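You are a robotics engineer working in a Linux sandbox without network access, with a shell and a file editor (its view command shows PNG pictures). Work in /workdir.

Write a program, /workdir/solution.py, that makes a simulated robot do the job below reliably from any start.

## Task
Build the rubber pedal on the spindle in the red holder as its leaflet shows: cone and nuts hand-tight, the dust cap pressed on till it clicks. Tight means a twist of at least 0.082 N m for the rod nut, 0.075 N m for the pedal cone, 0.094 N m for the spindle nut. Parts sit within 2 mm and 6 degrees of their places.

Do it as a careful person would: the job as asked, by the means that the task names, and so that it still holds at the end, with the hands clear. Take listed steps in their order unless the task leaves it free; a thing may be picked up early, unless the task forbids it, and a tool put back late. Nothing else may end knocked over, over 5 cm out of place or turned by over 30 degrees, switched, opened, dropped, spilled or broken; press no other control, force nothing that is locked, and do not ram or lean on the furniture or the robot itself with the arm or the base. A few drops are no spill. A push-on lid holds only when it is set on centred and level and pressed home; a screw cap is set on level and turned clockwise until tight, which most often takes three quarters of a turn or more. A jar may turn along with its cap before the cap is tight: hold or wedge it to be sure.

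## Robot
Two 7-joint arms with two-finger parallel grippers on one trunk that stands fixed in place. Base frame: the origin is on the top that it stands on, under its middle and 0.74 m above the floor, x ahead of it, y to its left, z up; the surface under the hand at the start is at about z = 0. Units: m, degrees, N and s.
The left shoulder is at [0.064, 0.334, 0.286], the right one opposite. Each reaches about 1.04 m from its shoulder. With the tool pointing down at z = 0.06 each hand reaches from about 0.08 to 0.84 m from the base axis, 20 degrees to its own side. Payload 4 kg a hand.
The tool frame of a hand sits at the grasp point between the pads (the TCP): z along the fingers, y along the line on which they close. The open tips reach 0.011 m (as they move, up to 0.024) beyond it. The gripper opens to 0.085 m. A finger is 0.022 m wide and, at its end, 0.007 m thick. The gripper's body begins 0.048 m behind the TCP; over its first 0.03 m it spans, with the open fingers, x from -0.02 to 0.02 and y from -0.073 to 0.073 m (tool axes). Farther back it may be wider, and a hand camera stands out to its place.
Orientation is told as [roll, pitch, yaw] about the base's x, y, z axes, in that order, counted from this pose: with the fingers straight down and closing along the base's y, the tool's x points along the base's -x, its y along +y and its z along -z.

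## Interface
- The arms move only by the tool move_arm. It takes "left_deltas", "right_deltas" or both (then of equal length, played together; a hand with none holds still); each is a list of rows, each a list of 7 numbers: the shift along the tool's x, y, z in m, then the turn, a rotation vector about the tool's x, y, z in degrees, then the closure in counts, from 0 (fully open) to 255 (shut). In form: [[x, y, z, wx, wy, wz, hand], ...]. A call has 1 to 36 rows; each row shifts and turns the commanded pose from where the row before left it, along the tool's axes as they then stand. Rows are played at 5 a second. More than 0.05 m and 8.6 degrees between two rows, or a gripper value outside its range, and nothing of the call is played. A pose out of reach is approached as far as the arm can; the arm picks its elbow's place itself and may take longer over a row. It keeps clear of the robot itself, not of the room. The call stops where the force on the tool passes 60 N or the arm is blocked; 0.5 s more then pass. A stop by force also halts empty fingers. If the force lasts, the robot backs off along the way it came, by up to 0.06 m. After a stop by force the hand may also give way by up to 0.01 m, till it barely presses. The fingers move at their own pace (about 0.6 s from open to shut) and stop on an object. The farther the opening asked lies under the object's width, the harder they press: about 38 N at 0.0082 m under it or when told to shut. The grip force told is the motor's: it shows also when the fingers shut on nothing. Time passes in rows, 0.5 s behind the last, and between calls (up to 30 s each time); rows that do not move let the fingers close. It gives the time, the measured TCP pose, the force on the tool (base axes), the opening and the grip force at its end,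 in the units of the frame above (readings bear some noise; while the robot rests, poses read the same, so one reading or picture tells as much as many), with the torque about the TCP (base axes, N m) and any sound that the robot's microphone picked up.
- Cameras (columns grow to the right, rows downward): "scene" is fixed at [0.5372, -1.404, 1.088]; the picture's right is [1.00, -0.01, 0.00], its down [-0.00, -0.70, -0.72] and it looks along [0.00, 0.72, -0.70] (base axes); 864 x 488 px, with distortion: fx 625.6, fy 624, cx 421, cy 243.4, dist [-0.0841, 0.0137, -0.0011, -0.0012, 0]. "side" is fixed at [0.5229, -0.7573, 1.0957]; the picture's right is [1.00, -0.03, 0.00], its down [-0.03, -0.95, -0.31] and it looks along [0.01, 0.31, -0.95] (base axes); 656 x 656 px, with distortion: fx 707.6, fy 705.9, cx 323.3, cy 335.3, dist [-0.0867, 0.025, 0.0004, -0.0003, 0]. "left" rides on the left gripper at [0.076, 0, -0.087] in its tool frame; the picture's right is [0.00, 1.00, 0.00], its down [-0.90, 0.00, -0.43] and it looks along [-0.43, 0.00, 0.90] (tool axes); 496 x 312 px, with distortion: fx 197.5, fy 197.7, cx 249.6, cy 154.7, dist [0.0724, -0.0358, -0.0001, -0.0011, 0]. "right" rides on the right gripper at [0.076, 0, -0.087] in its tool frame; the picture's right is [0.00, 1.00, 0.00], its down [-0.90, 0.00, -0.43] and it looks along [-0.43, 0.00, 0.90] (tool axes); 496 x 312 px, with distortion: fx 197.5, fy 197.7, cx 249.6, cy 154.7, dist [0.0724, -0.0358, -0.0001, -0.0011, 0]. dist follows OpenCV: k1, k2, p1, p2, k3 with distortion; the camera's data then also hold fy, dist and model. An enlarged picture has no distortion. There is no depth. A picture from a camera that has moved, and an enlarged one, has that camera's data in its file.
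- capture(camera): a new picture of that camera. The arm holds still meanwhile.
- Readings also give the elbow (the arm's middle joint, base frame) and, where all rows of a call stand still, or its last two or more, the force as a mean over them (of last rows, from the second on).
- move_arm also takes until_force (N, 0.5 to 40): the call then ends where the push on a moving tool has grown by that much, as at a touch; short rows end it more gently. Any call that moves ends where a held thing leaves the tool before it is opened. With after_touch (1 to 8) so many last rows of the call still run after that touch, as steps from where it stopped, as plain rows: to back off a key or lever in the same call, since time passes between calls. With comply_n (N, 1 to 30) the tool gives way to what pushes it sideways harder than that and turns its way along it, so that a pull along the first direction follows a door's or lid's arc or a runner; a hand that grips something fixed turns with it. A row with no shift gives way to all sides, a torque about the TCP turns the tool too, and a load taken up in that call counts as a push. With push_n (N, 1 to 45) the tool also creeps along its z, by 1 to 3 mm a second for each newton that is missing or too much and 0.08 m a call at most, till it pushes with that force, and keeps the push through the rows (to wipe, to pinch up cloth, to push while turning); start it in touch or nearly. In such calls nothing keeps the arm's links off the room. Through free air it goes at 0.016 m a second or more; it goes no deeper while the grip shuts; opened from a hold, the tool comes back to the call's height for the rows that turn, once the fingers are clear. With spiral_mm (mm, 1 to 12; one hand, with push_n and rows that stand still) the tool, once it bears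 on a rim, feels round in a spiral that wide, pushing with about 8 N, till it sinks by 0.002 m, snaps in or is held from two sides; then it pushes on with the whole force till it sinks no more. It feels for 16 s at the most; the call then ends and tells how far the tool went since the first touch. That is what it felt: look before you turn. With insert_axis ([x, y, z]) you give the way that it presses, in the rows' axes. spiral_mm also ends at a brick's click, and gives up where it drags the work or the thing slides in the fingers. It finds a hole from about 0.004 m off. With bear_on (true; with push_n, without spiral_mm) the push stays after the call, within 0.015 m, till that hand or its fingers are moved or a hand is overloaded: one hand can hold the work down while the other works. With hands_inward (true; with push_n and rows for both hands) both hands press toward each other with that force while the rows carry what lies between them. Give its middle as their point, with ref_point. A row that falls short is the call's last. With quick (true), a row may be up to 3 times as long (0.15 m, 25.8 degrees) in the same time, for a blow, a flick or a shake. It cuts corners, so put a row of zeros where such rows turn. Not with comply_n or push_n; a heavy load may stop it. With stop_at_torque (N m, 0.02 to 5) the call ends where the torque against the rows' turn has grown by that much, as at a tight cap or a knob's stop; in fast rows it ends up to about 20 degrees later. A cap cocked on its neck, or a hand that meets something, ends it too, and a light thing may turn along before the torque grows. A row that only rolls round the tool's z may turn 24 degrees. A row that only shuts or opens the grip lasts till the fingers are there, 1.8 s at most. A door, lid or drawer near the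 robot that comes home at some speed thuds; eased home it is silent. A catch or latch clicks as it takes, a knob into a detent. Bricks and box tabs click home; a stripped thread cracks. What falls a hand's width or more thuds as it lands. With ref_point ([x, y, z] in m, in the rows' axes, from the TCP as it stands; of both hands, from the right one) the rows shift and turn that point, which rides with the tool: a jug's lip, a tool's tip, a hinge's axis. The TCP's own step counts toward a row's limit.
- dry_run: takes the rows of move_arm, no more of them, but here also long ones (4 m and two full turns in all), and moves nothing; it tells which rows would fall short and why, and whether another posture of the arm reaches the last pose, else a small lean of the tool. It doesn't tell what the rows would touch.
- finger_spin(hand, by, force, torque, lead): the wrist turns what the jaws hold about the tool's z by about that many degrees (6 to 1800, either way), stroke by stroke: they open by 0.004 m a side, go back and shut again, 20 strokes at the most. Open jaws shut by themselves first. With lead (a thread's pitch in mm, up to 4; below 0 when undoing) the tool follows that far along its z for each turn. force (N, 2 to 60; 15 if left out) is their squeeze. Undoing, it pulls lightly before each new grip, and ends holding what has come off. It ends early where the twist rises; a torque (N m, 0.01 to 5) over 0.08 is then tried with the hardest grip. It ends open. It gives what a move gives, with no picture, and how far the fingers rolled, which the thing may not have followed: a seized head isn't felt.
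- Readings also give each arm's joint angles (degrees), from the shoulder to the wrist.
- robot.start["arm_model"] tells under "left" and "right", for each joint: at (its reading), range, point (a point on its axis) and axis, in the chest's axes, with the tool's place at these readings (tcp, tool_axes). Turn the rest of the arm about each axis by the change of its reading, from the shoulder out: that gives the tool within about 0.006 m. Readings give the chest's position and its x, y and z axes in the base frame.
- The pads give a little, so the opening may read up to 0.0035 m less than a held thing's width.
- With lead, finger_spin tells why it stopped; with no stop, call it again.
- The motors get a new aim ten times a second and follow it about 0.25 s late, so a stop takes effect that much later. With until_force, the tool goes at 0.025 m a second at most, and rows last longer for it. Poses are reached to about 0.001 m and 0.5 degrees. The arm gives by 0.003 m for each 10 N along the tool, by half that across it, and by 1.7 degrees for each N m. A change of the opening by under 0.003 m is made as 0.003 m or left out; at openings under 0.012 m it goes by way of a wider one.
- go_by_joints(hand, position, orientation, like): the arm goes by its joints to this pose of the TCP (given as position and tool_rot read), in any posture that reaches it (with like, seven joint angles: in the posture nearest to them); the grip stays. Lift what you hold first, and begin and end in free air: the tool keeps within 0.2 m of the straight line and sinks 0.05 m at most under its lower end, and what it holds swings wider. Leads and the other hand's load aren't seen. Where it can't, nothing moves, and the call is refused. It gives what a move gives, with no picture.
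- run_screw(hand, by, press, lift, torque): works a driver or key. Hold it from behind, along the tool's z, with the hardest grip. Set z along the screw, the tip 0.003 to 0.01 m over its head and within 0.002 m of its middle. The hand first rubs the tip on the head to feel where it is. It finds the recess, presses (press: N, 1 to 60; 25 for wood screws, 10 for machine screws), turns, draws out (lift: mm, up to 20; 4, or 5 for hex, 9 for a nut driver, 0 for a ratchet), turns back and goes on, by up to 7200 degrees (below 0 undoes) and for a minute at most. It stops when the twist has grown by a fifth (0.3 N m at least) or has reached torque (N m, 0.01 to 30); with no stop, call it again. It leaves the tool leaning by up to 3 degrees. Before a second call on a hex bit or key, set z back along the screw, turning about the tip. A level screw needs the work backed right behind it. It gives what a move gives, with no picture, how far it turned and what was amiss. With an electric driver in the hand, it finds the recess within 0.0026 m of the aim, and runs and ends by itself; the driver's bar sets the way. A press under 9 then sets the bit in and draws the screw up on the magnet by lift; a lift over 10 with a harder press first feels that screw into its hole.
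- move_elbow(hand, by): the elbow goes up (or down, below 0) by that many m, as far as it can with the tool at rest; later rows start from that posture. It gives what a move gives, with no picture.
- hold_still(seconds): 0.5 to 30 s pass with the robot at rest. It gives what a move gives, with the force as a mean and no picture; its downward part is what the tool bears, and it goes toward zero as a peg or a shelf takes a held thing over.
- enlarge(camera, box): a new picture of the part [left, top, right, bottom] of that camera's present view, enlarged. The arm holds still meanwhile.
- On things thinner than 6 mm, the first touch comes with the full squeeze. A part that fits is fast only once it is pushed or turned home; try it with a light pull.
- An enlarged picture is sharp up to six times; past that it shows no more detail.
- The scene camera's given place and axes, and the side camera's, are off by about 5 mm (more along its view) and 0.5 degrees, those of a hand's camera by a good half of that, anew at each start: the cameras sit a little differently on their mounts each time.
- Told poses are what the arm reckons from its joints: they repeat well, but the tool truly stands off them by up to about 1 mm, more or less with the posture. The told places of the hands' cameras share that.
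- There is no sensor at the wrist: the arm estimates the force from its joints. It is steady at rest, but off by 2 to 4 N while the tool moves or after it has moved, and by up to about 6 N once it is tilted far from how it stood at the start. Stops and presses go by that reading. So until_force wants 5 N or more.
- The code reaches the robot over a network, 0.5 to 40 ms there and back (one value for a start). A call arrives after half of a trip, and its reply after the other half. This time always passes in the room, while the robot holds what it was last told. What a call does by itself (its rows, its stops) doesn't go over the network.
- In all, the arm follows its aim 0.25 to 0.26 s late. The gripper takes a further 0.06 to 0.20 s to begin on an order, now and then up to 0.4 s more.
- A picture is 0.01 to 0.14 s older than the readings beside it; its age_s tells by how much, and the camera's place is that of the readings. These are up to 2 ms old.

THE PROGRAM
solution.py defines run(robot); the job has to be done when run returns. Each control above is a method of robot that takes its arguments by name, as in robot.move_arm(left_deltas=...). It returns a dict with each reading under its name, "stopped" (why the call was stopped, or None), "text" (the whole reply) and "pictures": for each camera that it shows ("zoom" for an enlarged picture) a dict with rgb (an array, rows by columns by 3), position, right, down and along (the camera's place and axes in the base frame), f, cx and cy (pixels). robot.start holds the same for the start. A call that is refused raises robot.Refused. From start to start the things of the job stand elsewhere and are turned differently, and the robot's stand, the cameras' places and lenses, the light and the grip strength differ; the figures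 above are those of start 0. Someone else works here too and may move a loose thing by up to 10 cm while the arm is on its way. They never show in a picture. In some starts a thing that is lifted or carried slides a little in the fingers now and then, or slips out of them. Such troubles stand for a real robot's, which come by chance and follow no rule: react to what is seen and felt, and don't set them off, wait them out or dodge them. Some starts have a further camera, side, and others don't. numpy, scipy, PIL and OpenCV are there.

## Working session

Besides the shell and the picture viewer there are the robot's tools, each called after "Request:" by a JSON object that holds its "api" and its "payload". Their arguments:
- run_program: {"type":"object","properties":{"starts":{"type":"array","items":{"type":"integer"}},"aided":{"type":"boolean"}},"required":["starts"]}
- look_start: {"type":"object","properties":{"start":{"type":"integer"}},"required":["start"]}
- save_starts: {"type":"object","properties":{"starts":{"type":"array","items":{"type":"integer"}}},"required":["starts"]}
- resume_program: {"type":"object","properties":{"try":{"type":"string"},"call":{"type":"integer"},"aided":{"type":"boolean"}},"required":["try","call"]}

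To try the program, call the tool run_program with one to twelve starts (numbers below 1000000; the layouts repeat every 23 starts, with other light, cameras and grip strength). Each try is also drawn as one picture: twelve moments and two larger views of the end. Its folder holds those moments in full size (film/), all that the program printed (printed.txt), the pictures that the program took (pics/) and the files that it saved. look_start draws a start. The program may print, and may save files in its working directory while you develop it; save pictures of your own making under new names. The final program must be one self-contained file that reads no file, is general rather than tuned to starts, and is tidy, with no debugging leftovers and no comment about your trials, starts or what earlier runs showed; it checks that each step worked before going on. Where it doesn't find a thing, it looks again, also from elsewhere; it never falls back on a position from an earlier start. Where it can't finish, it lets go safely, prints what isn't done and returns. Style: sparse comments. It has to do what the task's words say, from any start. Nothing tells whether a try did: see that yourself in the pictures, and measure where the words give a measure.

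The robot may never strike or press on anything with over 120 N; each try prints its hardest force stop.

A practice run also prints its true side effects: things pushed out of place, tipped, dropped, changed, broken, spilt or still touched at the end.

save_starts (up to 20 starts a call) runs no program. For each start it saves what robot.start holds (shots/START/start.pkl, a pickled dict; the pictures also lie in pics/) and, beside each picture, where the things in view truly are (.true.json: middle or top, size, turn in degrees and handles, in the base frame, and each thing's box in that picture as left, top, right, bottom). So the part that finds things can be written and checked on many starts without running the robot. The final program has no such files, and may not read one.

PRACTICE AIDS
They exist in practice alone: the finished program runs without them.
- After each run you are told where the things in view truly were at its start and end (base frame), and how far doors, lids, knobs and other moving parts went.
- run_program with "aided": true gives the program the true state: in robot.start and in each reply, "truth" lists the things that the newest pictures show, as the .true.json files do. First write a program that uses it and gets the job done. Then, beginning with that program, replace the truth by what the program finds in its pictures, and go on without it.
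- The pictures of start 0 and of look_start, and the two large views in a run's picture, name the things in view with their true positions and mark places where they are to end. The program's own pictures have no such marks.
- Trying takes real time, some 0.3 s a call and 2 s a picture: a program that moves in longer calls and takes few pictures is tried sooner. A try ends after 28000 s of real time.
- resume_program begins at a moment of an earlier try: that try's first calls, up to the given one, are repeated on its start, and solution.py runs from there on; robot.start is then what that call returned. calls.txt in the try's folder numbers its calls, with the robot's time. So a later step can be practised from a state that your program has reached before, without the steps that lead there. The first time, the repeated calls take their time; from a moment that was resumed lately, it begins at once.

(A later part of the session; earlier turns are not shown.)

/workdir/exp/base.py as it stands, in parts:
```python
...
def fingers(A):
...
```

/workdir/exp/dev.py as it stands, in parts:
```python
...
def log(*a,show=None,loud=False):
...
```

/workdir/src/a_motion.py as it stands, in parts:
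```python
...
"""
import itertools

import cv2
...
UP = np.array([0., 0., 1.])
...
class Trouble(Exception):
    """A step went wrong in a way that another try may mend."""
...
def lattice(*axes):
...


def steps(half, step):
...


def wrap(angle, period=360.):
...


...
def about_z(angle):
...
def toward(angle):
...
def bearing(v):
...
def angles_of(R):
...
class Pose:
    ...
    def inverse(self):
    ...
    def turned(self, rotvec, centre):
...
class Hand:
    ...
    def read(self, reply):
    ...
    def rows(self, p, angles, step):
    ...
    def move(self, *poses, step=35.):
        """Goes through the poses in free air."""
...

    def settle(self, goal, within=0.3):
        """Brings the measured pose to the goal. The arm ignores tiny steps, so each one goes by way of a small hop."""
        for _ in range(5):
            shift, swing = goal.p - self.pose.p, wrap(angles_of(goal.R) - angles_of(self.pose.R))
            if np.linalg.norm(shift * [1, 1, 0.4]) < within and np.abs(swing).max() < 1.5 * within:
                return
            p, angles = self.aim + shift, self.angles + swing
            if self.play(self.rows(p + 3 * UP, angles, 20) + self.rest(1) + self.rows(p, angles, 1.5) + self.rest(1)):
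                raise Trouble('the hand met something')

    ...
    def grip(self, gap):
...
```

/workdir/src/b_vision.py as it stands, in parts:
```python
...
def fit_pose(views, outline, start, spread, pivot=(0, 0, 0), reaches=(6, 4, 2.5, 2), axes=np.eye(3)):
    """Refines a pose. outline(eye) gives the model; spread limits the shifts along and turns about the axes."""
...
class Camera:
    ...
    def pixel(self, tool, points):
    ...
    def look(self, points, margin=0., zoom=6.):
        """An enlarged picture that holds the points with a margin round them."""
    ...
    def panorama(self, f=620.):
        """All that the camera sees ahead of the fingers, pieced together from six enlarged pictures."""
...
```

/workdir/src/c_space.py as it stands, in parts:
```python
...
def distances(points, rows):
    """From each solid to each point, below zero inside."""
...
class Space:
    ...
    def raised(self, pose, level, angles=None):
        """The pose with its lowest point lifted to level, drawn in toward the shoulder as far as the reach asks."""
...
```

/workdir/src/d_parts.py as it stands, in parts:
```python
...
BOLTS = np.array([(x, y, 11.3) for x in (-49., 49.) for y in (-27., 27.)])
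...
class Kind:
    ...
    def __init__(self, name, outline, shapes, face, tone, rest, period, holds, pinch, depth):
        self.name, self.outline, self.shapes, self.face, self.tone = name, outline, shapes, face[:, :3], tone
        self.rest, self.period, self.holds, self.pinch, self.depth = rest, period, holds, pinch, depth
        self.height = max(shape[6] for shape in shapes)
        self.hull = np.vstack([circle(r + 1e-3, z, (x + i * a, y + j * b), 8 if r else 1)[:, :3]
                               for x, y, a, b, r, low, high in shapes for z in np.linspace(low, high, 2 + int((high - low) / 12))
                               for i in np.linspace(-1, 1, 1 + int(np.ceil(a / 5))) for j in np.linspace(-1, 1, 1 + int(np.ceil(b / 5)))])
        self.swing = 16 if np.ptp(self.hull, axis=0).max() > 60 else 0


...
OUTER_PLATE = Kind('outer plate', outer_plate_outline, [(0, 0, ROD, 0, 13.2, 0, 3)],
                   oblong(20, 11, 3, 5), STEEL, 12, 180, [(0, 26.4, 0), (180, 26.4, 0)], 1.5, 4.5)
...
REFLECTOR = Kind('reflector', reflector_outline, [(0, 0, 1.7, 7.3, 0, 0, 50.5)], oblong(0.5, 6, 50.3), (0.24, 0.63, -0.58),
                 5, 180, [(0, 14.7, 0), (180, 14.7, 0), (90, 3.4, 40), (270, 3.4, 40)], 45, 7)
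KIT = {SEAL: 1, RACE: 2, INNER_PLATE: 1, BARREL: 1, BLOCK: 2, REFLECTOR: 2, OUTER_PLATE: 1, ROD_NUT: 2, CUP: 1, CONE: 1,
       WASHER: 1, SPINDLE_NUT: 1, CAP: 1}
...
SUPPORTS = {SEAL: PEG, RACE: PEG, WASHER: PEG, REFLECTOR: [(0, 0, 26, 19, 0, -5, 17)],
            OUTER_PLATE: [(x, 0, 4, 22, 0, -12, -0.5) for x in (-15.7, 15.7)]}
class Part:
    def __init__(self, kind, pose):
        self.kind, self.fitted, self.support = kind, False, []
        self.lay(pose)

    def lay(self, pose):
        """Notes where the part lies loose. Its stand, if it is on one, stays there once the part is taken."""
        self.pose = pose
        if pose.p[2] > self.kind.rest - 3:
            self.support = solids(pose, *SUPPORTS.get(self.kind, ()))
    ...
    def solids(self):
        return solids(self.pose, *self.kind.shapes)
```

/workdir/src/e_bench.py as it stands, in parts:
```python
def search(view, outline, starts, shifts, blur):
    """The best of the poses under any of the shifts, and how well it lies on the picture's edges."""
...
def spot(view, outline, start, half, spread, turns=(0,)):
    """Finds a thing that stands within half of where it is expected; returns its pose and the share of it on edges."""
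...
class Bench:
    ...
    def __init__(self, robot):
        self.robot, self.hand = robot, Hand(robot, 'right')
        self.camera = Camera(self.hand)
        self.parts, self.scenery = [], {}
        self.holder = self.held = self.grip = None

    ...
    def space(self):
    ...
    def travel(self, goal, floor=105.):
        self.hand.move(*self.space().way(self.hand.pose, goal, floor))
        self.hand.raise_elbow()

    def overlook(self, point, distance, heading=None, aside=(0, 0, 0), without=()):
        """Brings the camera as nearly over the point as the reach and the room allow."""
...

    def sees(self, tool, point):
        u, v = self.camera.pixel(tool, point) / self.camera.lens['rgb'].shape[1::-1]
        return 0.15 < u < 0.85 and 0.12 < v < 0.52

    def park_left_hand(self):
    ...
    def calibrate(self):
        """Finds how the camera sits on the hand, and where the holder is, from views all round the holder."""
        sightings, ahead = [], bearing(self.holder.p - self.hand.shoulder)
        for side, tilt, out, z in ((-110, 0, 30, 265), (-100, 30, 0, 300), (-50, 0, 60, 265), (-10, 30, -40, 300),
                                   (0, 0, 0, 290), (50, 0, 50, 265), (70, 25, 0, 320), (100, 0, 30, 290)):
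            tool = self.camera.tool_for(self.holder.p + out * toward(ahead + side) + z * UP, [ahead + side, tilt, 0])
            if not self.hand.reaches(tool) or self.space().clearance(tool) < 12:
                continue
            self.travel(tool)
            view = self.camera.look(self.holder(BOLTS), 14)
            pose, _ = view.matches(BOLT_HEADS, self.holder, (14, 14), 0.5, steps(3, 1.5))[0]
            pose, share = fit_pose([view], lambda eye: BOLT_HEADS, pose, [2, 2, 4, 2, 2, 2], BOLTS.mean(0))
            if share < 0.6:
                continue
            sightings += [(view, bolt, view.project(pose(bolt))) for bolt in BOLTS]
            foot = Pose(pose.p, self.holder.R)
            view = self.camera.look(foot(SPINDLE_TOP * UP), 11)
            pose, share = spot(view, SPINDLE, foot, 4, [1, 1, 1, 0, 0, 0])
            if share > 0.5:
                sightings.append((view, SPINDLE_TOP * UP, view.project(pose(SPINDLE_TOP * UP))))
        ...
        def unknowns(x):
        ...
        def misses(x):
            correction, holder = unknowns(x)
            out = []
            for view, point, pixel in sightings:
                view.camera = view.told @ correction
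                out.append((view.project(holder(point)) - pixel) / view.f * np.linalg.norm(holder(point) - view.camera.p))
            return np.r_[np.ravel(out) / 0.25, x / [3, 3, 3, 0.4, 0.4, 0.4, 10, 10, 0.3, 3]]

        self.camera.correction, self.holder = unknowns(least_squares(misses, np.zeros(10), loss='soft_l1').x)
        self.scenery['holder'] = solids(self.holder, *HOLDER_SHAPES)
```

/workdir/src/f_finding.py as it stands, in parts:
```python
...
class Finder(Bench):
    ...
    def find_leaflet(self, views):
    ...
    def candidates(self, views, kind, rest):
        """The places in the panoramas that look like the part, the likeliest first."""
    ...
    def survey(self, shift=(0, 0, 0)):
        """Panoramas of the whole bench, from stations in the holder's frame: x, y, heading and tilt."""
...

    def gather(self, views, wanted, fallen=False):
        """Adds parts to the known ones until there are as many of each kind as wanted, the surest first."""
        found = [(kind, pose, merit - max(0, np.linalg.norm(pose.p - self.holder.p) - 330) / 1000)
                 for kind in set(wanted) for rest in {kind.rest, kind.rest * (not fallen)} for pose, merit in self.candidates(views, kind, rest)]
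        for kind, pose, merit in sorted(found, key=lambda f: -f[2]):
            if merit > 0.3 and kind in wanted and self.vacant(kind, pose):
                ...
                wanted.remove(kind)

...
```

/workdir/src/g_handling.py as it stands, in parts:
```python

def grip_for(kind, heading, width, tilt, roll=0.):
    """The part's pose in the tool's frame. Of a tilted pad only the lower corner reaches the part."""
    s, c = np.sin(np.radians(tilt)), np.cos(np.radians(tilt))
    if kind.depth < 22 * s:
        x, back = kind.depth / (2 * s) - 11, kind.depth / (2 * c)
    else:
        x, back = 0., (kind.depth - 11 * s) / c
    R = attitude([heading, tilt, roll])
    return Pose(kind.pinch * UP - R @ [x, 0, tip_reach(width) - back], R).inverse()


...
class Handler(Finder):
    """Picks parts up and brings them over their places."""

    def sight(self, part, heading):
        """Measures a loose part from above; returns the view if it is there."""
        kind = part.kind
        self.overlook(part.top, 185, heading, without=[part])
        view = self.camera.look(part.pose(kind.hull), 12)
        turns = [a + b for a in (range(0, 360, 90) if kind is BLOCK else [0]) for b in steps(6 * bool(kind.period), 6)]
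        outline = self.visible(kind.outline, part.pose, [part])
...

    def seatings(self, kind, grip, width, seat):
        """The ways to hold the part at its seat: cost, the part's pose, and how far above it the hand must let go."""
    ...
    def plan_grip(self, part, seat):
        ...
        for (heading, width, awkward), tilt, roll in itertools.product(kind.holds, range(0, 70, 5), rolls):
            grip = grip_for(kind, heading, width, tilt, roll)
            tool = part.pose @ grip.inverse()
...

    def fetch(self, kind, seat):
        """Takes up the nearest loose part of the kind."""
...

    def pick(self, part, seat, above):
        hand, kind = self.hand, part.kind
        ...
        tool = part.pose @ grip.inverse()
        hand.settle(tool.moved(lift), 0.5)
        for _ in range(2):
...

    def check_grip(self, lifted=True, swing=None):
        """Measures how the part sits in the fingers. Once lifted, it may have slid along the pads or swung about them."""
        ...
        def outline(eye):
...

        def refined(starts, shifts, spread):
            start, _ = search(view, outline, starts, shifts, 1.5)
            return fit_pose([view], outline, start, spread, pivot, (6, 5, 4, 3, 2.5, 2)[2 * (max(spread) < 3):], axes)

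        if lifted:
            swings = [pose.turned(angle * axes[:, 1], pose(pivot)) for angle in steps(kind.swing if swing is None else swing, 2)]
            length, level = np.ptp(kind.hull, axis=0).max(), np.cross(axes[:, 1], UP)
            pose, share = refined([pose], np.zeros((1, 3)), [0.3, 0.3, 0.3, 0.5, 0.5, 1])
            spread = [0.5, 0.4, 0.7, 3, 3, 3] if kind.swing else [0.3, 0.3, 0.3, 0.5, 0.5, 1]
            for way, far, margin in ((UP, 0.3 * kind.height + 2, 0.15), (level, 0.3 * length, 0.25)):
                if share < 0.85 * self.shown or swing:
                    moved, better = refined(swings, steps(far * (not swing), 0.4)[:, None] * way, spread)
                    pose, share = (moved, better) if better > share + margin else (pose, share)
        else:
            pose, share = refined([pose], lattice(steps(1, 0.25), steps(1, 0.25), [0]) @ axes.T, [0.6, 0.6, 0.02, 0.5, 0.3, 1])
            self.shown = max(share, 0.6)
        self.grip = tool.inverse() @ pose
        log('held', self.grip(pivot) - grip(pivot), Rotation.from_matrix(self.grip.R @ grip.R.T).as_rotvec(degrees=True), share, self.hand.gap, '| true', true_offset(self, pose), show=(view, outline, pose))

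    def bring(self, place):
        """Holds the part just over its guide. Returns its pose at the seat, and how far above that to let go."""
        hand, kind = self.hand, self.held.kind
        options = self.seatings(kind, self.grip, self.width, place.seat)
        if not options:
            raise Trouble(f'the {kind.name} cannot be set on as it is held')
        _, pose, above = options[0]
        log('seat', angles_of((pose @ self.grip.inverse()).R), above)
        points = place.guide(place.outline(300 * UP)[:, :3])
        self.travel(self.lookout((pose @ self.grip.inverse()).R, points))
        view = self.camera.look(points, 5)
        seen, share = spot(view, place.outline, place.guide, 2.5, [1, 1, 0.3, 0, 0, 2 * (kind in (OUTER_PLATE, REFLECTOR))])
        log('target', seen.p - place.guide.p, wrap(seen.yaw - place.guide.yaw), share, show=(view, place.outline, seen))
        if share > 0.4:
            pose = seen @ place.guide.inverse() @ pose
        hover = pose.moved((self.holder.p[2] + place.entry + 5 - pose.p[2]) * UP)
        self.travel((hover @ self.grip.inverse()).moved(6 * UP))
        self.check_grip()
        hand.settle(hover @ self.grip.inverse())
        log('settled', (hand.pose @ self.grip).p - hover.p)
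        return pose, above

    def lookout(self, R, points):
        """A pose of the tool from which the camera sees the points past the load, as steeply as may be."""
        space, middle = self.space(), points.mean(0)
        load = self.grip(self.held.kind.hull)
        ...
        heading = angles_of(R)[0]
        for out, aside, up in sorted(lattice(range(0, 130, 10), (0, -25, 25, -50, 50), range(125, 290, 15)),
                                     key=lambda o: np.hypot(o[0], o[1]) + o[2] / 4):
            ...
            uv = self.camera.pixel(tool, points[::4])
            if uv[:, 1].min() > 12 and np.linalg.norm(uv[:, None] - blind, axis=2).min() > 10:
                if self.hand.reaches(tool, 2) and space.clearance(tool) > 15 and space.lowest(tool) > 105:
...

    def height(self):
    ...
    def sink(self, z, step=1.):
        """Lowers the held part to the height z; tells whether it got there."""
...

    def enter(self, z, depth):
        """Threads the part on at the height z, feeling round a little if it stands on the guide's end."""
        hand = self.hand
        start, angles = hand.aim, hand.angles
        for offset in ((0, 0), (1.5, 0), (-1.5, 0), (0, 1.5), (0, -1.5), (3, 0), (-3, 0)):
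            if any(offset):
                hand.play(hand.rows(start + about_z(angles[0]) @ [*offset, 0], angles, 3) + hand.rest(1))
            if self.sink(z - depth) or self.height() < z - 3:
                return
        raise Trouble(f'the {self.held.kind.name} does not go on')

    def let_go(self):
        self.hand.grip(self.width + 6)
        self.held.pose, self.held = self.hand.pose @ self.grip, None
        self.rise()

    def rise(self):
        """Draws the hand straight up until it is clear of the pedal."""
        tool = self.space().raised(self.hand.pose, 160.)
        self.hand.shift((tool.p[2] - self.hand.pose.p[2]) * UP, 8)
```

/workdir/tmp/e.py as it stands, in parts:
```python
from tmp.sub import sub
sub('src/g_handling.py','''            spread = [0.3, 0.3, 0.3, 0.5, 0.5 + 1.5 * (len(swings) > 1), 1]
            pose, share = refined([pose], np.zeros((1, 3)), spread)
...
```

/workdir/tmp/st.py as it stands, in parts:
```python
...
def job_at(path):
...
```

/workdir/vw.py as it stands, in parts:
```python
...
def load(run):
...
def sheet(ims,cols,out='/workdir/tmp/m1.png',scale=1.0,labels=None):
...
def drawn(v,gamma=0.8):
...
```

View /workdir/tmp/m1.png

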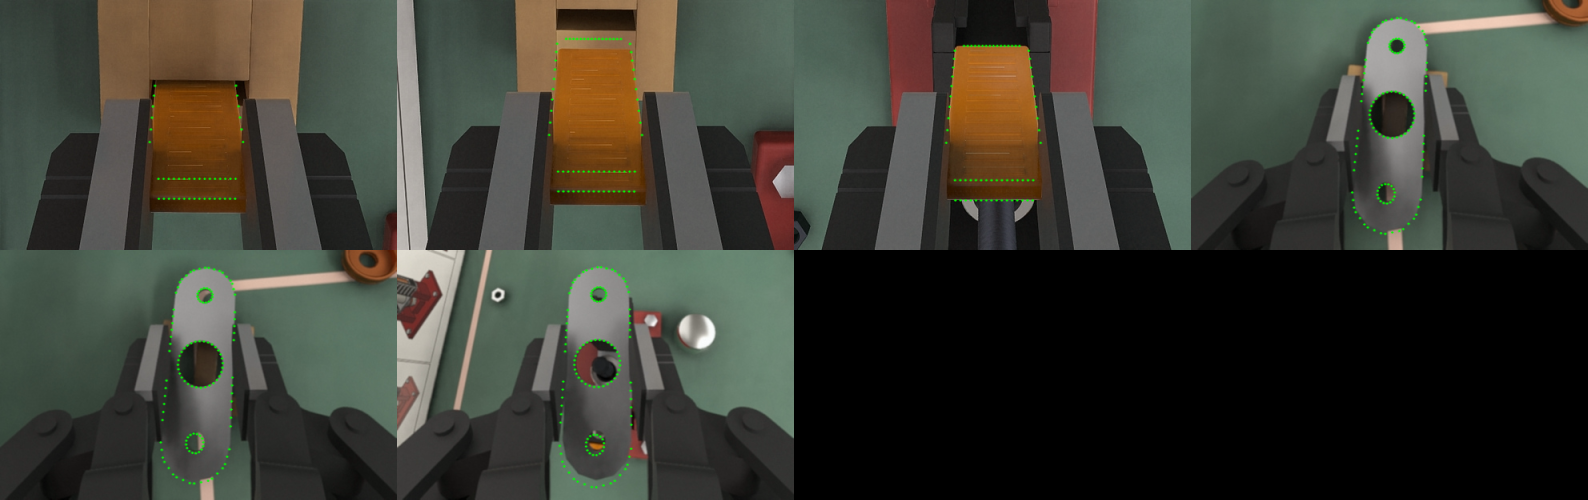

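```bash
cd /workdir && cat > tmp/t36.py <<'EOF'
from vw import *
ims=[];lab=[]
for s in (3,8,11):
    V=load(f'026_start{s}')
    for i,v in enumerate(V):
        if 'reflector' in v['label'] and v['label'].split()[-1] in('sight','hover'):
            ims.append(drawn(v)); lab.append(f"{s} {i} {v['label']}")
sheet(ims[:12],4,scale=0.8,labels=lab)
EOF
./py tmp/t36.py; for s in 3 8 11; do awk '/STEP 6/,/STEP 8/' runs/026_start$s/log.txt | grep -E "sight|hover|both" | cut -c1-120; done
```

```text
[266] sight reflector [ 782.43 -331.43    5.46] 136.30 0.63 0.38 #73
[269] hover [-0.12  0.32  0.01] 0.59 #74
[269] both [ 782.51 -331.33    6.04] 135.57 0.63
[303] sight reflector [ 818.09 -366.59    5.46] 136.26 0.50 0.45 #81
[306] hover [-0.61 -0.06 -0.  ] 0.93 #82
[306] both [ 817.89 -366.83    6.32] 134.99 0.74
[260] sight reflector [ 784.06 -400.68    4.83] 115.39 0.63 0.37 #73
[263] hover [-0.74 -0.14  0.03] 0.61 #74
[263] both [ 783.39 -400.94    5.18] 114.81 0.62
[294] sight reflector [ 804.38 -446.41    4.83] 114.42 0.97 0.35 #81
[297] hover [-0.28  0.07  0.01] 0.85 #82
[297] both [ 804.27 -446.43    5.26] 114.22 0.89
[271] sight reflector [ 820.28 -326.53    4.39] 104.01 0.79 0.26 #73
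[275] hover [-0.62 -0.29 -0.  ] 0.80 #74
[275] both [ 819.83 -326.7     4.68] 102.96 0.74
[311] sight reflector [ 831.7  -375.11    4.38] 102.15 0.74 0.41 #81
[314] hover [-0.76 -0.36  0.  ] 0.87 #82
[314] both [ 831.2  -375.38    4.97] 103.28 0.79
```

View /workdir/tmp/m1.png

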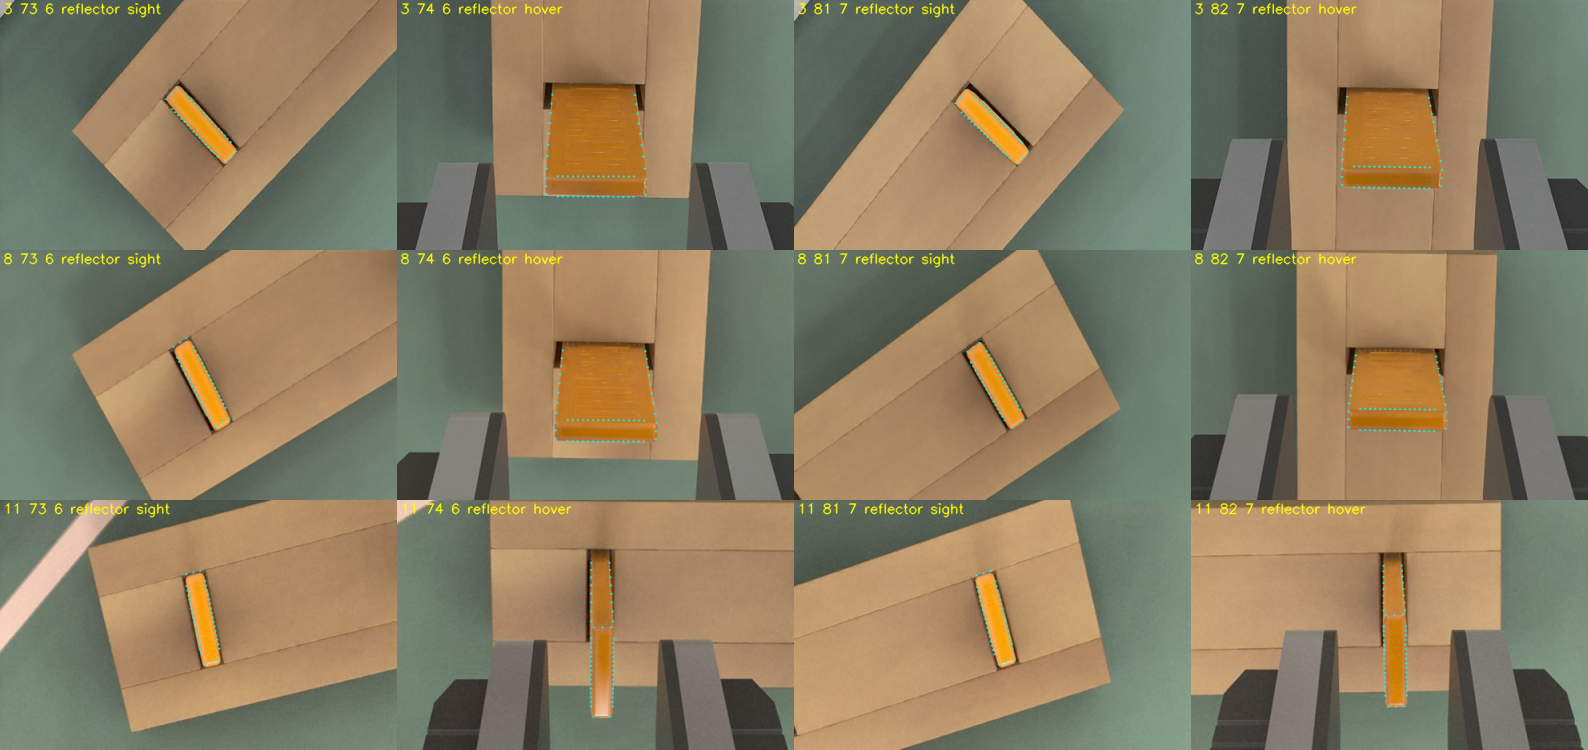

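```bash
cd /workdir && for s in 1 3 4 6 7 8 9 11; do awk '/STEP 6/,/STEP 8/' runs/026_start$s/log.txt | grep -E -A4 "\] at " | grep -v "^--" | sed 's/loose.*//' | awk '{printf "%s | ", $0} NR%5==0 {print ""}' | sed -E 's/\[[0-9]+\] //g' | cut -c1-230; done
```

```text
at [-0.84 -0.69 -0.46] | gap 14.80 28.40 [1.  0.5 1.7] | held [-1.48  0.38  0.  ] [-0.05 -0.02  0.03] 0.62 0.38 14.80  | true [-0.15  0.55  0.31] tilt 1 dyaw 0.3 | held [-0.04  0.23  0.  ] [-0.1  -0.06  0.11] 0.87 0.67 14.80  | 
at [ 0.28 -0.47  0.25] | gap 14.80 30.90 [ 0.9 -0.9  1.4] | held [ 0.3  0.4 -0. ] [0.06 0.01 0.02] 0.63 0.37 14.80  | true [-0.53  0.51  1.32] tilt 1 dyaw -0.0 | held [ 0.15 -0.44 -0.  ] [-0.04  0.19  0.02] 0.79 0.65 14.80  | 
at [ 0.34 -0.59 -0.39] | gap 14.70 33.30 [0.4 0.6 1.6] | held [-1.42 -0.46  0.  ] [-0.02  0.01  0.1 ] 0.55 0.40 14.70  | true [-0.09  0.17 -0.84] tilt 0 dyaw -0.5 | held [0.11 0.12 0.  ] [-0.18 -0.19  0.07] 0.84 0.63 14.70  | 
at [-0.25 -0.1  -0.12] | gap 14.70 31.30 [-0.9 -0.3  0.9] | held [-0.18  0.16  0.  ] [ 0.03 -0.    0.22] 0.56 0.47 14.70  | true [-0.47  0.58  0.36] tilt 0 dyaw 0.3 | held [-0.2  -0.34  0.  ] [-0.08  0.06 -0.01] 0.79 0.79 14.70  |
at [0.06 0.66 0.85] | gap 14.90 29.40 [-0.5  0.5  2.3] | held [ 0.85 -0.24  0.  ] [ 0.    0.01 -0.13] 0.50 0.40 14.90  | true [-1.04 -0.26  0.23] tilt 1 dyaw 0.2 | held [-0.02 -0.21  0.  ] [ 0.04 -0.36 -0.09] 0.84 0.69 14.90  | 
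at [-0.39  0.58 -0.56] | gap 14.90 32.50 [-0.1  0.2  1.4] | held [-0.25 -0.06  0.  ] [ 0.   -0.    0.08] 0.47 0.31 14.90  | true [ 0.02 -0.58 -0.69] tilt 1 dyaw -0.3 | held [ 0.13 -0.21  0.  ] [-0.04 -0.22  0.02] 0.75 0.65 14.90  
at [ 0.38  0.51 -0.29] | gap 15.00 33.40 [-1.6  0.8  1.1] | held [-0.4  0.1 -0. ] [-0.05  0.   -0.09] 0.58 0.36 15.00  | true [ 0.68 -0.61 -1.11] tilt 1 dyaw -0.3 | held [ 0.51 -0.25 -0.  ] [ 0.06 -0.01 -0.16] 0.82 0.59 15.00  | 
at [ 0.05 -0.05 -0.33] | gap 15.00 33.00 [-0.5  0.2  1. ] | held [0.12 0.37 0.  ] [-0.04 -0.01  0.04] 0.53 0.47 15.00  | true [-0.04 -1.23 -1.4 ] tilt 0 dyaw -0.4 | held [-0.1  -0.08  0.  ] [-0.09  0.07 -0.05] 0.79 0.86 15.00  | 
at [ 0.38 -0.1   0.14] | gap 15.00 38.20 [ 2.2 -0.6  1.7] | held [ 0.31 -0.02 -0.  ] [-0.03  0.02 -0.02] 0.58 0.51 15.00  | true [-0.12  0.59 -0.08] tilt 0 dyaw 0.1 | held [-0.62  0.49  0.  ] [-0.01 -0.37 -0.04] 0.91 0.65 15.00  |
at [ 0.07 -0.01  1.16] | gap 15.00 33.30 [ 0.4  0.6 -0.7] | held [0.19 0.01 0.  ] [-0.03  0.01 -0.09] 0.59 0.33 15.00  | true [ 0.11 -0.44 -0.28] tilt 1 dyaw 0.6 | held [-0.6  -0.18 -0.  ] [ 0.08  0.04 -0.22] 0.84 0.60 15.00  | 
at [-0.27  0.52  0.15] | gap 14.80 29.40 [1.6 0.8 1.9] | held [-1.1 -0.3 -0. ] [0.   0.   0.03] 0.52 0.23 14.80  | true [ 1.96  0.5  -0.52] tilt 0 dyaw -0.8 | held [ 0.76 -0.24  0.  ] [-0.12 -0.12  0.12] 0.83 0.65 14.80  | 
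at [-0.55 -0.03  0.52] | gap 14.80 27.90 [2.8 0.5 1.3] | held [0.03 0.22 0.  ] [-0.03  0.02  0.15] 0.55 0.53 14.80  | true [ 0.3   0.49 -0.1 ] tilt 1 dyaw -0.1 | held [ 0.04 -0.19  0.  ] [-0.08 -0.02 -0.15] 0.82 0.82 14.80  | 
at [-0.51  0.37 -0.71] | gap 15.00 22.50 [-0.8  0.4 -0.3] | held [-1.6  -0.61 -0.  ] [ 0.01  0.   -0.13] 0.53 0.46 15.00  | true [ 1.09  0.9  -2.23] tilt 1 dyaw -0.2 | held [ 0.26 -0.11 -0.  ] [ 0.1   0.31 -0.05] 0.85 0.62 15.00  
at [-0.35 -0.15  1.03] | gap 15.00 24.50 [-1.4  0.8  0.3] | held [0.05 0.07 0.  ] [0.02 0.01 0.16] 0.47 0.45 15.00  | true [-0.46  0.74  1.03] tilt 1 dyaw 0.2 | held [-0.61 -0.11 -0.  ] [0.05 0.21 0.02] 0.82 0.46 15.00  | 
at [-0.53 -0.28 -0.11] | gap 3.30 16.30 [1.  0.4 2.4] | held [-0.26  0.26 -0.  ] [ 0.07 -0.   -0.11] 0.61 0.45 3.30  | true [ 0.55  0.36 -1.03] tilt 0 dyaw -0.1 | held [ 0.14  0.07 -0.  ] [ 0.17 -0.04 -0.03] 0.75 0.52 3.30  | 
at [ 0.48  0.61 -0.54] | gap 3.30 16.10 [ 0.4 -0.4  1.1] | held [-0.76 -0.47 -0.  ] [ 0.08 -0.   -0.06] 0.62 0.40 3.30  | true [ 0.66  0.46 -0.94] tilt 0 dyaw -0.4 | held [0.68 0.54 0.  ] [ 0.11  0.   -0.03] 0.71 0.51 3.30  | 
```

```bash
cd /workdir && python3 - <<'EOF'
s=open('src/g_handling.py').read()
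a=s.index('        def refined(starts'); b=s.index('        self.grip = tool.inverse() @ pose')
new='''        def refined(starts, shifts, spread):
            start, _ = search(view, outline, starts, shifts, 1.5)
            return fit_pose([view], outline, start, spread, pivot, (4, 3, 2.5, 2), axes)

        if lifted:
            before, long = pose, np.ptp(kind.hull, axis=0).max()
            pose, share = refined([before], np.zeros((1, 3)), [0.3, 0.3, 0.3, 0.5, 0.5, 1])
            swing, play = (16, 3) if long > 60 else (swing, 0.5)
            slides = ((UP, 0.3 * kind.height + 2, 0.15), (np.cross(axes[:, 1], UP), 0.3 * long, 0.25))
            for (way, far, margin), yaw in itertools.product(slides, steps(play, 2)):
                if share < 0.85 * self.shown:
                    starts = [before.turned(angle * axes[:, 1] + yaw * UP, before(pivot)) for angle in steps(swing, 2)]
                    moved, better = refined(starts, steps(far, 0.4)[:, None] * way, [0.4, 0.4, 0.5, play, play, play + 0.5])
                    pose, share = (moved, better) if better > share + margin else (pose, share)
        else:
            pose, share = refined([pose], lattice(steps(3.5, 0.25), steps(1, 0.25), [0]) @ axes.T, [0.6, 0.6, 0.02, 0.5, 0.3, 1])
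            self.shown = max(share, 0.6)
'''
s=s[:a]+new+s[b:]
s=s.replace("def check_grip(self, lifted=True, swing=None):","def check_grip(self, lifted=True, swing=0):")
open('src/g_handling.py','w').write(s)
s=open('src/d_parts.py').read()
s=s.replace("        self.swing = 16 if np.ptp(self.hull, axis=0).max() > 60 else 0\n","")
open('src/d_parts.py','w').write(s)
EOF
./py tmp/t35.py 026 "[1,3,4,5,6,7,8,9,11]" 2>&1 | cut -c1-170
```

```text
4 52 barrel False [ 0.09 -0.12 13.9 ] [0.58 2.01 1.86] 0.75 [-0.82 -0.71 -0.96] tilt 1 dyaw -0.3
6 30 dust seal False [-0.87  0.    1.88] [-0.   -0.01 -0.  ] 0.79 [-0.41 -1.11 -0.27] tilt 0 dyaw 0.1
6 59 barrel False [ 0.05 -0.08 11.48] [-0.16  1.11  2.04] 0.87 [ 0.04 -0.71 -1.32] tilt 0 dyaw -0.2
6 116 rod nut False [ 0.18  0.01 -2.27] [-0.01 -0.03 -0.09] 0.68 [-0.21 -0.19 -0.94] tilt 1 dyaw 0.2
7 94 outer plate False [-0.13  0.12  0.84] [ 1.82  3.12 -2.54] 0.74 [-0.12  0.31  0.47] tilt 3 dyaw 0.0
dust seal    18 mad [0.04 0.03 0.05 0.01 0.04 0.02] share [0.52 0.71] t 0.01
ball race    28 mad [0.03 0.03 0.04 0.02 0.04 0.02] share [0.5  0.69] t 0.01
inner plate  18 mad [0.04 0.01 0.07 0.01 0.05 0.02] share [0.75 0.96] t 0.01
barrel       16 mad [0.07 0.05 0.06 0.09 0.15 0.01] share [0.73 0.9 ] t 0.01
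tread block  34 mad [0.04 0.03 0.07 0.05 0.05 0.08] share [0.52 0.76] t 0.05
reflector    32 mad [0.06 0.07 0.02 0.12 0.19 0.17] share [0.5  0.73] t 0.01
outer plate  16 mad [0.12 0.03 0.17 0.01 0.13 0.06] share [0.7  0.97] t 0.01
rod nut      33 mad [0.05 0.05 0.05 0.04 0.04 0.07] share [0.45 0.59] t 0.01
race cup     10 mad [0.04 0.04 0.07 0.08 0.12 0.  ] share [0.63 0.73] t 0.01
cone         10 mad [0.03 0.02 0.02 0.03 0.04 0.  ] share [0.45 0.51] t 0.01
brass washer 10 mad [0.03 0.04 0.03 0.12 0.1  0.  ] share [0.71 0.93] t 0.01
spindle nut  10 mad [0.03 0.03 0.02 0.01 0.06 0.03] share [0.5  0.59] t 0.01
dust cap     10 mad [0.04 0.03 0.04 0.06 0.12 0.  ] share [0.57 0.72] t 0.01
```

```bash
cd /workdir && python3 - <<'EOF'
s=open('src/g_handling.py').read()
a=s.index('            slides = ((UP'); b=s.index('        else:\n            pose, share = refined([pose], lattice')
new='''            slides = ((UP, 0.3 * kind.height + 2, 0.15), (np.cross(axes[:, 1], UP), 0.3 * long, 0.25))
            found = [(pose, share, 0.)]
            for (way, far, margin), yaw in itertools.product(slides[:2 * (share < 0.85 * self.shown)], steps(play, 1.5)):
                starts = [before.turned(angle * axes[:, 1] + yaw * UP, before(pivot)) for angle in steps(swing, 2)]
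                found.append((*refined(starts, steps(far, 0.4)[:, None] * way, [0.4, 0.4, 0.5, play, play, play + 0.5]), margin))
            pose, share, _ = max(found, key=lambda f: f[1] - f[2])
'''
open('src/g_handling.py','w').write(s[:a]+new+s[b:])
EOF
./py tmp/t35.py 026 "[1,3,4,5,6,7,8,9,11]" 2>&1 | cut -c1-170 | head -6
cat > tmp/t37.py <<'EOF'
from tmp.st import *
import re
for s in (1,3,4,6,7,8,9,11):
    txt=open(f'runs/026_start{s}/log.txt').read()
    for step in (6,7):
        j=job_at(f'026_start{s}/state_{step}.pkl'); pl=j.steps()[step][1]()
        part=txt.split(f'=== STEP {step} ')[1].split('=== STEP')[0]
        num=lambda t:np.array([float(x) for x in re.findall(r'-?\d+\.?\d*',t)])
        tg=num(re.search(r'target (\[.*?\])',part).group(1)); R=pl.guide.R
        out=[f"{s}/{step} tgt {(R.T@tg)[:2]}"]
        out.append('set '+str((R.T@num(re.search(r'settled (\[.*?\])',part).group(1)))[:2]))
        for m in re.finditer(r'sink (\S+) -> (\[.*?\]) (\[.*?\]) (\S+)',part):
            p=R.T@(num(m.group(2))+j.holder.p-pl.guide.p-tg); out.append(f"| {p[0]:.1f} {p[1]:.2f} {p[2]+41:.1f} f{num(m.group(3))[2]:.0f}{'*' if m.group(4)!='None' else ''}")
        print(' '.join(out)[:200])
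EOF
./py tmp/t37.py
```

```text
4 52 barrel False [ 0.09 -0.11 13.9 ] [0.57 2.03 1.36] 0.76 [-0.82 -0.72 -0.96] tilt 1 dyaw 0.2
6 30 dust seal False [-0.87  0.    1.88] [-0.   -0.01 -0.  ] 0.79 [-0.41 -1.11 -0.27] tilt 0 dyaw 0.1
6 59 barrel False [ 0.04 -0.08 11.48] [-0.18  1.03  1.54] 0.89 [ 0.08 -0.72 -1.32] tilt 0 dyaw 0.3
6 116 rod nut False [ 0.18  0.01 -2.27] [-0.01 -0.03 -0.09] 0.68 [-0.21 -0.19 -0.94] tilt 1 dyaw 0.2
7 94 outer plate False [-0.63  0.12  1.45] [ 2.43  1.85 -2.08] 0.9 [ 0.38  0.32 -0.13] tilt 3 dyaw -0.2
dust seal    18 mad [0.04 0.03 0.05 0.01 0.04 0.02] share [0.52 0.71] t 0.01
1/6 tgt [ 0.12 -0.57] set [0.45 0.95] | 11.1 1.51 107.5 f6 | 10.2 2.48 101.4 f8 | 9.1 2.53 98.6 f5*
1/7 tgt [-0.3  -1.17] set [0.04 0.29] | 9.5 -0.99 106.2 f5 | 6.5 -0.46 98.4 f2 | 7.5 -0.02 71.2 f2
3/6 tgt [-0.76  0.18] set [ 0.6  -0.34] | 9.6 -0.56 105.1 f2 | 7.3 -0.15 99.2 f1 | 8.6 -0.14 71.0 f1
3/7 tgt [ 0.13 -0.69] set [-0.67 -0.15] | 9.2 -0.31 104.3 f1 | 8.1 -0.37 99.1 f3 | 8.5 0.05 71.1 f3
4/6 tgt [-0.12  0.76] set [-0.11 -0.35] | 9.3 -0.53 104.7 f1 | 7.1 -0.75 98.6 f1 | 7.6 -0.82 74.6 f2
4/7 tgt [0.   0.88] set [0.12 0.15] | 9.0 0.14 105.1 f0 | 7.5 -0.55 98.1 f2 | 7.7 -0.20 69.9 f2
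6/6 tgt [-0.44  0.66] set [-0.62 -0.09] | 9.0 -0.08 104.3 f2 | 7.2 -0.31 98.6 f0 | 8.1 0.32 70.8 f0
6/7 tgt [-0.43 -0.91] set [ 0.2  -0.58] | 9.5 -0.37 104.1 f1 | 7.9 -0.08 100.0 f1 | 8.6 -0.44 71.8 f-0
7/6 tgt [-0.28 -0.95] set [0.35 0.21] | 9.4 0.40 105.2 f-2 | 7.6 0.39 98.9 f-0 | 8.3 0.22 71.3 f-2
7/7 tgt [-0.14 -1.38] set [-0.37  0.67] | 8.8 0.25 104.7 f-0 | 7.6 -0.10 98.5 f-0 | 7.7 0.25 71.8 f-2
8/6 tgt [-0.35  0.13] set [-0.23  0.13] | 8.9 -0.28 104.5 f-0 | 6.9 -0.14 99.3 f0 | 7.3 0.07 71.1 f1
8/7 tgt [ 0.34 -0.51] set [-0.44  0.2 ] | 9.1 0.67 104.9 f1 | 7.4 -0.07 98.6 f0 | 7.6 -0.14 71.8 f1
9/6 tgt [-0.32 -0.56] set [ 0.28 -0.04] | 8.8 0.11 105.3 f-1 | 6.9 0.19 98.8 f1 | 7.7 -0.45 71.1 f0
9/7 tgt [ 0.26 -0.88] set [-0.35 -0.54] | 9.0 -0.74 105.3 f1 | 7.3 -0.96 100.0 f3 | 7.6 -1.92 98.8 f1*
11/6 tgt [-0.32 -0.79] set [0.66 0.13] | 9.6 0.14 104.3 f2 | 7.4 -0.08 99.2 f2 | 7.9 -0.00 85.6 f2
11/7 tgt [ 0.11 -0.47] set [-0.48 -0.69] | 8.7 -0.46 105.7 f1 | 6.5 -0.74 98.9 f1 | 8.0 -1.02 85.9 f2
```

```bash
cd /workdir && cp -r src tmp/src_026b && cat > tmp/e.py <<'EOF'
from tmp.sub import sub
# ---- motion
sub('src/a_motion.py','''    def settle(self, goal, within=0.3):
        """Brings the measured pose to the goal. The arm ignores tiny steps, so each one goes by way of a small hop."""
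        for _ in range(5):
            shift, swing = goal.p - self.pose.p, wrap(angles_of(goal.R) - angles_of(self.pose.R))
            if np.linalg.norm(shift * [1, 1, 0.4]) < within and np.abs(swing).max() < 1.5 * within:
                return
            p, angles = self.aim + shift, self.angles + swing
''','''    def settle(self, goal, point=(0, 0, 0), slack=np.diag([0.45, 0.45, 1.2]), tries=5):
        """Brings a point of the tool to its goal. The arm ignores tiny steps, so each one goes by way of a small hop."""
        for attempt in range(tries):
            miss, swing = goal(point) - self.pose(point), wrap(angles_of(goal.R) - angles_of(self.pose.R))
            if np.linalg.norm(np.linalg.solve(slack, miss)) < 1 and np.abs(swing).max() < 0.8:
                return
            gain = 1 / (1 + attempt / 3)
            p, angles = self.aim + gain * (goal.p - self.pose.p), self.angles + gain * swing
''')
# ---- camera
# ---- parts
sub('src/d_parts.py','''    def __init__(self, kind, pose):
        self.kind, self.fitted, self.support = kind, False, []
        self.lay(pose)

    def lay(self, pose):
        """Notes where the part lies loose. Its stand, if it is on one, stays there once the part is taken."""
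        self.pose = pose
''','''    def __init__(self, kind):
        self.kind, self.pose, self.seat, self.support = kind, None, None, []
        self.lost, self.fitted = True, False

    def lay(self, pose):
        """Notes where the part lies loose. Its stand, if it is on one, stays there once the part is taken."""
        self.pose, self.lost = pose, False
''')
sub('src/d_parts.py','''        return solids(self.pose, *self.kind.shapes)''','''        return [] if self.lost else solids(self.pose, *self.kind.shapes)''')
# ---- bench
sub('src/e_bench.py','''        self.parts, self.scenery = [], {}
''','''        self.parts = [Part(kind) for kind, count in KIT.items() for _ in range(count)]
        self.scenery = {}
''')
sub('src/e_bench.py','''        self.hand.move(*self.space().way(self.hand.pose, goal, floor))''','''        self.hand.move(*self.space().way(self.hand.pose, goal, floor), step=22 if self.held else 40)''')
sub('src/e_bench.py','''    def sees(self, tool, point):
        u, v = self.camera.pixel(tool, point) / self.camera.lens['rgb'].shape[1::-1]
        return 0.15 < u < 0.85 and 0.12 < v < 0.52
''','''    def sees(self, tool, points, border=0.12):
        u, v = (self.camera.pixel(tool, points) / self.camera.lens['rgb'].shape[1::-1]).T
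        return np.all((np.abs(u - 0.5) < 0.47 - border) & (border < v) & (v < 0.64 - border))
''')
sub('src/e_bench.py','''        sightings, ahead = [], bearing''','''        sightings, mounts, ahead = [], [], bearing''')
sub('src/e_bench.py','''            view = self.camera.look(self.holder(BOLTS), 14)
''','''            view = self.camera.look(self.holder(BOLTS), 14)
            mounts.append(self.hand.pose.inverse() @ view.told)
''')
sub('src/e_bench.py','''        self.camera.correction, self.holder = unknowns(''','''        self.camera.told = Pose(np.mean([m.p for m in mounts], 0), Rotation.from_matrix([m.R for m in mounts]).mean().as_matrix())
        self.camera.correction, self.holder = unknowns(''')
# ---- finding
s=open('src/f_finding.py').read()
a=s.index('    def gather(')
s=s[:a]+'''    def missing(self):
        return [part for part in self.parts if part.lost]

    def gather(self, views):
        """Lays the lost parts where the views show them, the surest first. One that was seen before may be off its stand."""
        wanted = {(part.kind, rest) for part in self.missing()
                  for rest in (part.kind.rest, 0 if part.pose and part.kind in SUPPORTS else part.kind.rest)}
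        found = [(kind, pose, merit - max(0, np.linalg.norm(pose.p - self.holder.p) - 330) / 1000)
                 for kind, rest in wanted for pose, merit in self.candidates(views, kind, rest)]
        for kind, pose, merit in sorted(found, key=lambda f: -f[2]):
            parts = [part for part in self.missing() if part.kind is kind]
            if parts and merit > 0.3 and self.vacant(kind, pose):
                log('found', kind.name, pose.p, pose.yaw, merit)
                parts[0].lay(pose)

    def vacant(self, kind, pose):
        footprints = np.array(self.scenery['holder'] + [row for part in self.parts for row in part.solids()])
        footprints[:, 14] = 200
        return distances(pose(kind.face), footprints).min() > 0 and not any(
            kind is other and np.linalg.norm(pose.p - place.p) < 5 and abs(wrap(pose.yaw - place.yaw, kind.period or 1)) < 6
            for other, place in self.rejected)

    def take_stock(self):
        for shift in ((0, 0, 0), (-50, -40, -50), (40, -30, -30)):
            views = self.survey(shift)
            if 'leaflet' not in self.scenery:
                self.find_leaflet(views)
            self.gather(views)
            if not self.missing():
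                return
        raise Trouble('not found: ' + ', '.join(part.kind.name for part in self.missing()))

    def find_again(self, part):
        """Looks for a part that is not where it was: first round that place, then all over the bench."""
        place, views = part.pose.p * [1, 1, 0], []
        out = toward(bearing(place - self.hand.shoulder))
        self.hand.grip(85)
        for ahead in (-60, 0, 60):
            with contextlib.suppress(Trouble):
                self.overlook(place + ahead * out + 70 * UP, 300, aside=-70 * out, without=self.parts)
                views.append(self.camera.panorama())
        self.gather(views)
        if part.lost:
            self.take_stock()
'''
open('src/f_finding.py','w').write(s)
sub('src/a_motion.py','import itertools\n','import contextlib\nimport itertools\n')
EOF
./py tmp/e.py
python3 - <<'EOF'
s=open('/workdir/src/g_handling.py').read()
def sub(a,b):
    global s
    assert s.count(a)==1,(a,s.count(a)); s=s.replace(a,b)
sub('''def grip_for(kind, heading, width, tilt, roll=0.):
    """The part's pose in the tool's frame. Of a tilted pad only the lower corner reaches the part."""
    s, c = np.sin(np.radians(tilt)), np.cos(np.radians(tilt))
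    if kind.depth < 22 * s:
        x, back = kind.depth / (2 * s) - 11, kind.depth / (2 * c)
    else:
        x, back = 0., (kind.depth - 11 * s) / c
''','''def grip_for(kind, heading, width, tilt=0., roll=0., room=np.inf):
    """The part's pose in the tool's frame, given the room under the part. Of a tilted pad only the lower corner reaches it."""
    s, c, depth = np.sin(np.radians(tilt)), np.cos(np.radians(tilt)), min(kind.depth, kind.pinch + room - 0.4)
    if depth < 22 * s:
        x, back = depth / (2 * s) - 11, depth / (2 * c)
    else:
        x, back = 0., (depth - 11 * s) / c
''')
sub('''    """Picks parts up and brings them over their places."""

    def sight(self, part, heading):
''','''    """Picks parts up and brings them over their places."""

    def __init__(self, robot):
        super().__init__(robot)
        self.width = self.shown = 0.

    def sight(self, part):
''')
sub('self.overlook(part.top, 185, heading, without=[part])','self.overlook(part.top, 185, without=[part])')
sub('grip = grip_for(kind, heading, width, tilt, roll)','grip = grip_for(kind, heading, width, tilt, roll, (part.pose.p - self.holder.p)[2])')
a=s.index('    def fetch('); b=s.index('    def pick(')
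s=s[:a]+'''    def fetch(self, part, seat):
        """Takes a loose part up, wherever it has got to."""
        for _ in range(5):
            if part.lost:
                self.find_again(part)
            above = self.sight(part)
            if above:
                return self.pick(part, seat, above)
            self.rejected.append((part.kind, part.pose))
            part.lost = True
        raise Trouble(f'the {part.kind.name} was not found again')

'''+s[b:]
sub('hand.settle(tool.moved(lift), 0.5)','hand.settle(tool.moved(lift), tries=3)')
sub('''    def check_grip(self, lifted=True, swing=0):
        """Measures how the part sits in the fingers. Once lifted, it may have slid along the pads or swung about them."""
''','''    def check_grip(self, lifted=True, pushed=False):
        """Measures how the part sits in the fingers. Lifted, it may have slid along the pads; pushed, swung about them."""
''')
sub('''            swing, play = (16, 3) if long > 60 else (swing, 0.5)
            slides = ((UP, 0.3 * kind.height + 2, 0.15), (np.cross(axes[:, 1], UP), 0.3 * long, 0.25))
''','''            swing, play = (16, 3) if long > 60 else (30 * pushed, 0.5)
            slides = [(UP, 0, 0.1)] if pushed else [(UP, 0.3 * kind.height + 2, 0.15), (np.cross(axes[:, 1], UP), 0.3 * long, 0.25)]
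''')
sub('''itertools.product(slides[:2 * (share < 0.85 * self.shown)], steps(play, 1.5)):''','''itertools.product(slides if pushed or share < 0.85 * self.shown else [], steps(play, 1.5)):''')
a=s.index('    def bring('); b=s.index('    def lookout(')
s=s[:a]+'''    def bring(self, place):
        """Holds the part just over its guide and notes its seat. Returns how far above the seat to let go."""
        part, kind = self.held, self.held.kind
        options = self.seatings(kind, self.grip, self.width, place.seat)
        if not options:
            raise Trouble(f'the {kind.name} cannot be set on as it is held')
        _, part.seat, above = options[0]
        log('seat', angles_of((part.seat @ self.grip.inverse()).R), above)
        points = place.guide(place.outline(300 * UP)[:, :3])
        self.travel(self.lookout((part.seat @ self.grip.inverse()).R, points))
        view = self.camera.look(points, 5)
        seen, share = spot(view, place.outline, place.guide, 2.5, [1, 1, 0.3, 0, 0, 2 * (kind in (OUTER_PLATE, REFLECTOR))])
        log('target', seen.p - place.guide.p, wrap(seen.yaw - place.guide.yaw), share, show=(view, place.outline, seen))
        if share > 0.4:
            part.seat = seen @ place.guide.inverse() @ part.seat
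        self.travel(self.tool_at(place.entry + 6 + 0.3 * kind.height))
        self.check_grip()
        return above

    def tool_at(self, z, aside=(0, 0, 0)):
        """The tool's pose with the held part at the height z over its seat's place."""
        seat = self.held.seat
        return seat.moved((self.holder.p[2] + z - seat.p[2]) * UP + aside) @ self.grip.inverse()

'''+s[b:]
sub('''lattice(range(0, 130, 10), (0, -25, 25, -50, 50), range(125, 290, 15))''','''lattice(range(-100, 130, 10), (0, -25, 25, -50, 50), range(125, 290, 15))''')
sub('''            if uv[:, 1].min() > 12 and np.linalg.norm''','''            if self.sees(tool, points[::4], 0.04) and np.linalg.norm''')
a=s.index('    def enter(')
s=s[:a]+'''    def enter(self, z, depth):
        """Threads the part on at the height z, feeling round a little if it stands on the guide's end."""
        hand = self.hand
        hand.settle(self.tool_at(z + 5), self.grip.p)
        log('settled', (hand.pose @ self.grip).p - self.held.seat.p)
        start, angles = hand.aim, hand.angles
        for offset in ((0, 0), (1.5, 0), (-1.5, 0), (0, 1.5), (0, -1.5), (3, 0), (-3, 0)):
            if any(offset):
                hand.play(hand.rows(start + about_z(angles[0]) @ [*offset, 0], angles, 3) + hand.rest(1))
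            if self.sink(z - depth) or self.height() < z - 3:
                return
        raise Trouble(f'the {self.held.kind.name} does not go on')

    def let_go(self):
        self.hand.grip(self.width + 6)
        self.held.pose, self.held = self.hand.pose @ self.grip, None
        self.rise()

    def rise(self):
        """Draws the hand straight up until it is clear of the pedal."""
        tool = self.space().raised(self.hand.pose, 160.)
        self.hand.shift((tool.p[2] - self.hand.pose.p[2]) * UP, 8)

    def put_back(self):
        """Sets the held part down where it was taken."""
        tool = self.held.pose @ self.grip.inverse()
        self.travel(tool.moved(35 * UP))
        self.hand.shift(tool.p - self.hand.pose.p, 2, until_force=8)
        self.let_go()
'''
open('/workdir/src/g_handling.py','w').write(s)
EOF
grep -n "settle\|overlook(" src/*.py | cut -c1-150; grep -h "\] press" runs/026_start*/log.txt
```

```text
src/a_motion.py:193:    def settle(self, goal, point=(0, 0, 0), slack=np.diag([0.45, 0.45, 1.2]), tries=5):
src/e_bench.py:60:    def overlook(self, point, distance, heading=None, aside=(0, 0, 0), without=()):
src/f_finding.py:130:                self.overlook(place + ahead * out + 70 * UP, 300, aside=-70 * out, without=self.parts)
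src/g_handling.py:31:        self.overlook(part.top, 185, without=[part])
src/g_handling.py:115:        hand.settle(tool.moved(lift), tries=3)
src/g_handling.py:231:        hand.settle(self.tool_at(z + 5), self.grip.p)
src/g_handling.py:232:        log('settled', (hand.pose @ self.grip).p - self.held.seat.p)
src/h_building.py:84:        self.hand.settle(pose.moved(18 * UP) @ self.grip.inverse())
src/h_building.py:106:        hand.settle(tool.moved((turns + 14) * UP))
src/h_building.py:148:            self.overlook(seat.p * [1, 1, 0] + 150 * UP, 130, self.holder.yaw + 90 * (aside > 0) + 45, aside * self.holder.R[:, 
[682] press [-0.8  0.3  0.7] [ 0.28  0.42 -8.2 ] snap
[684] press [ 1.7 -0.7  1.8] [ 1.66 -0.44 -7.98] snap
```

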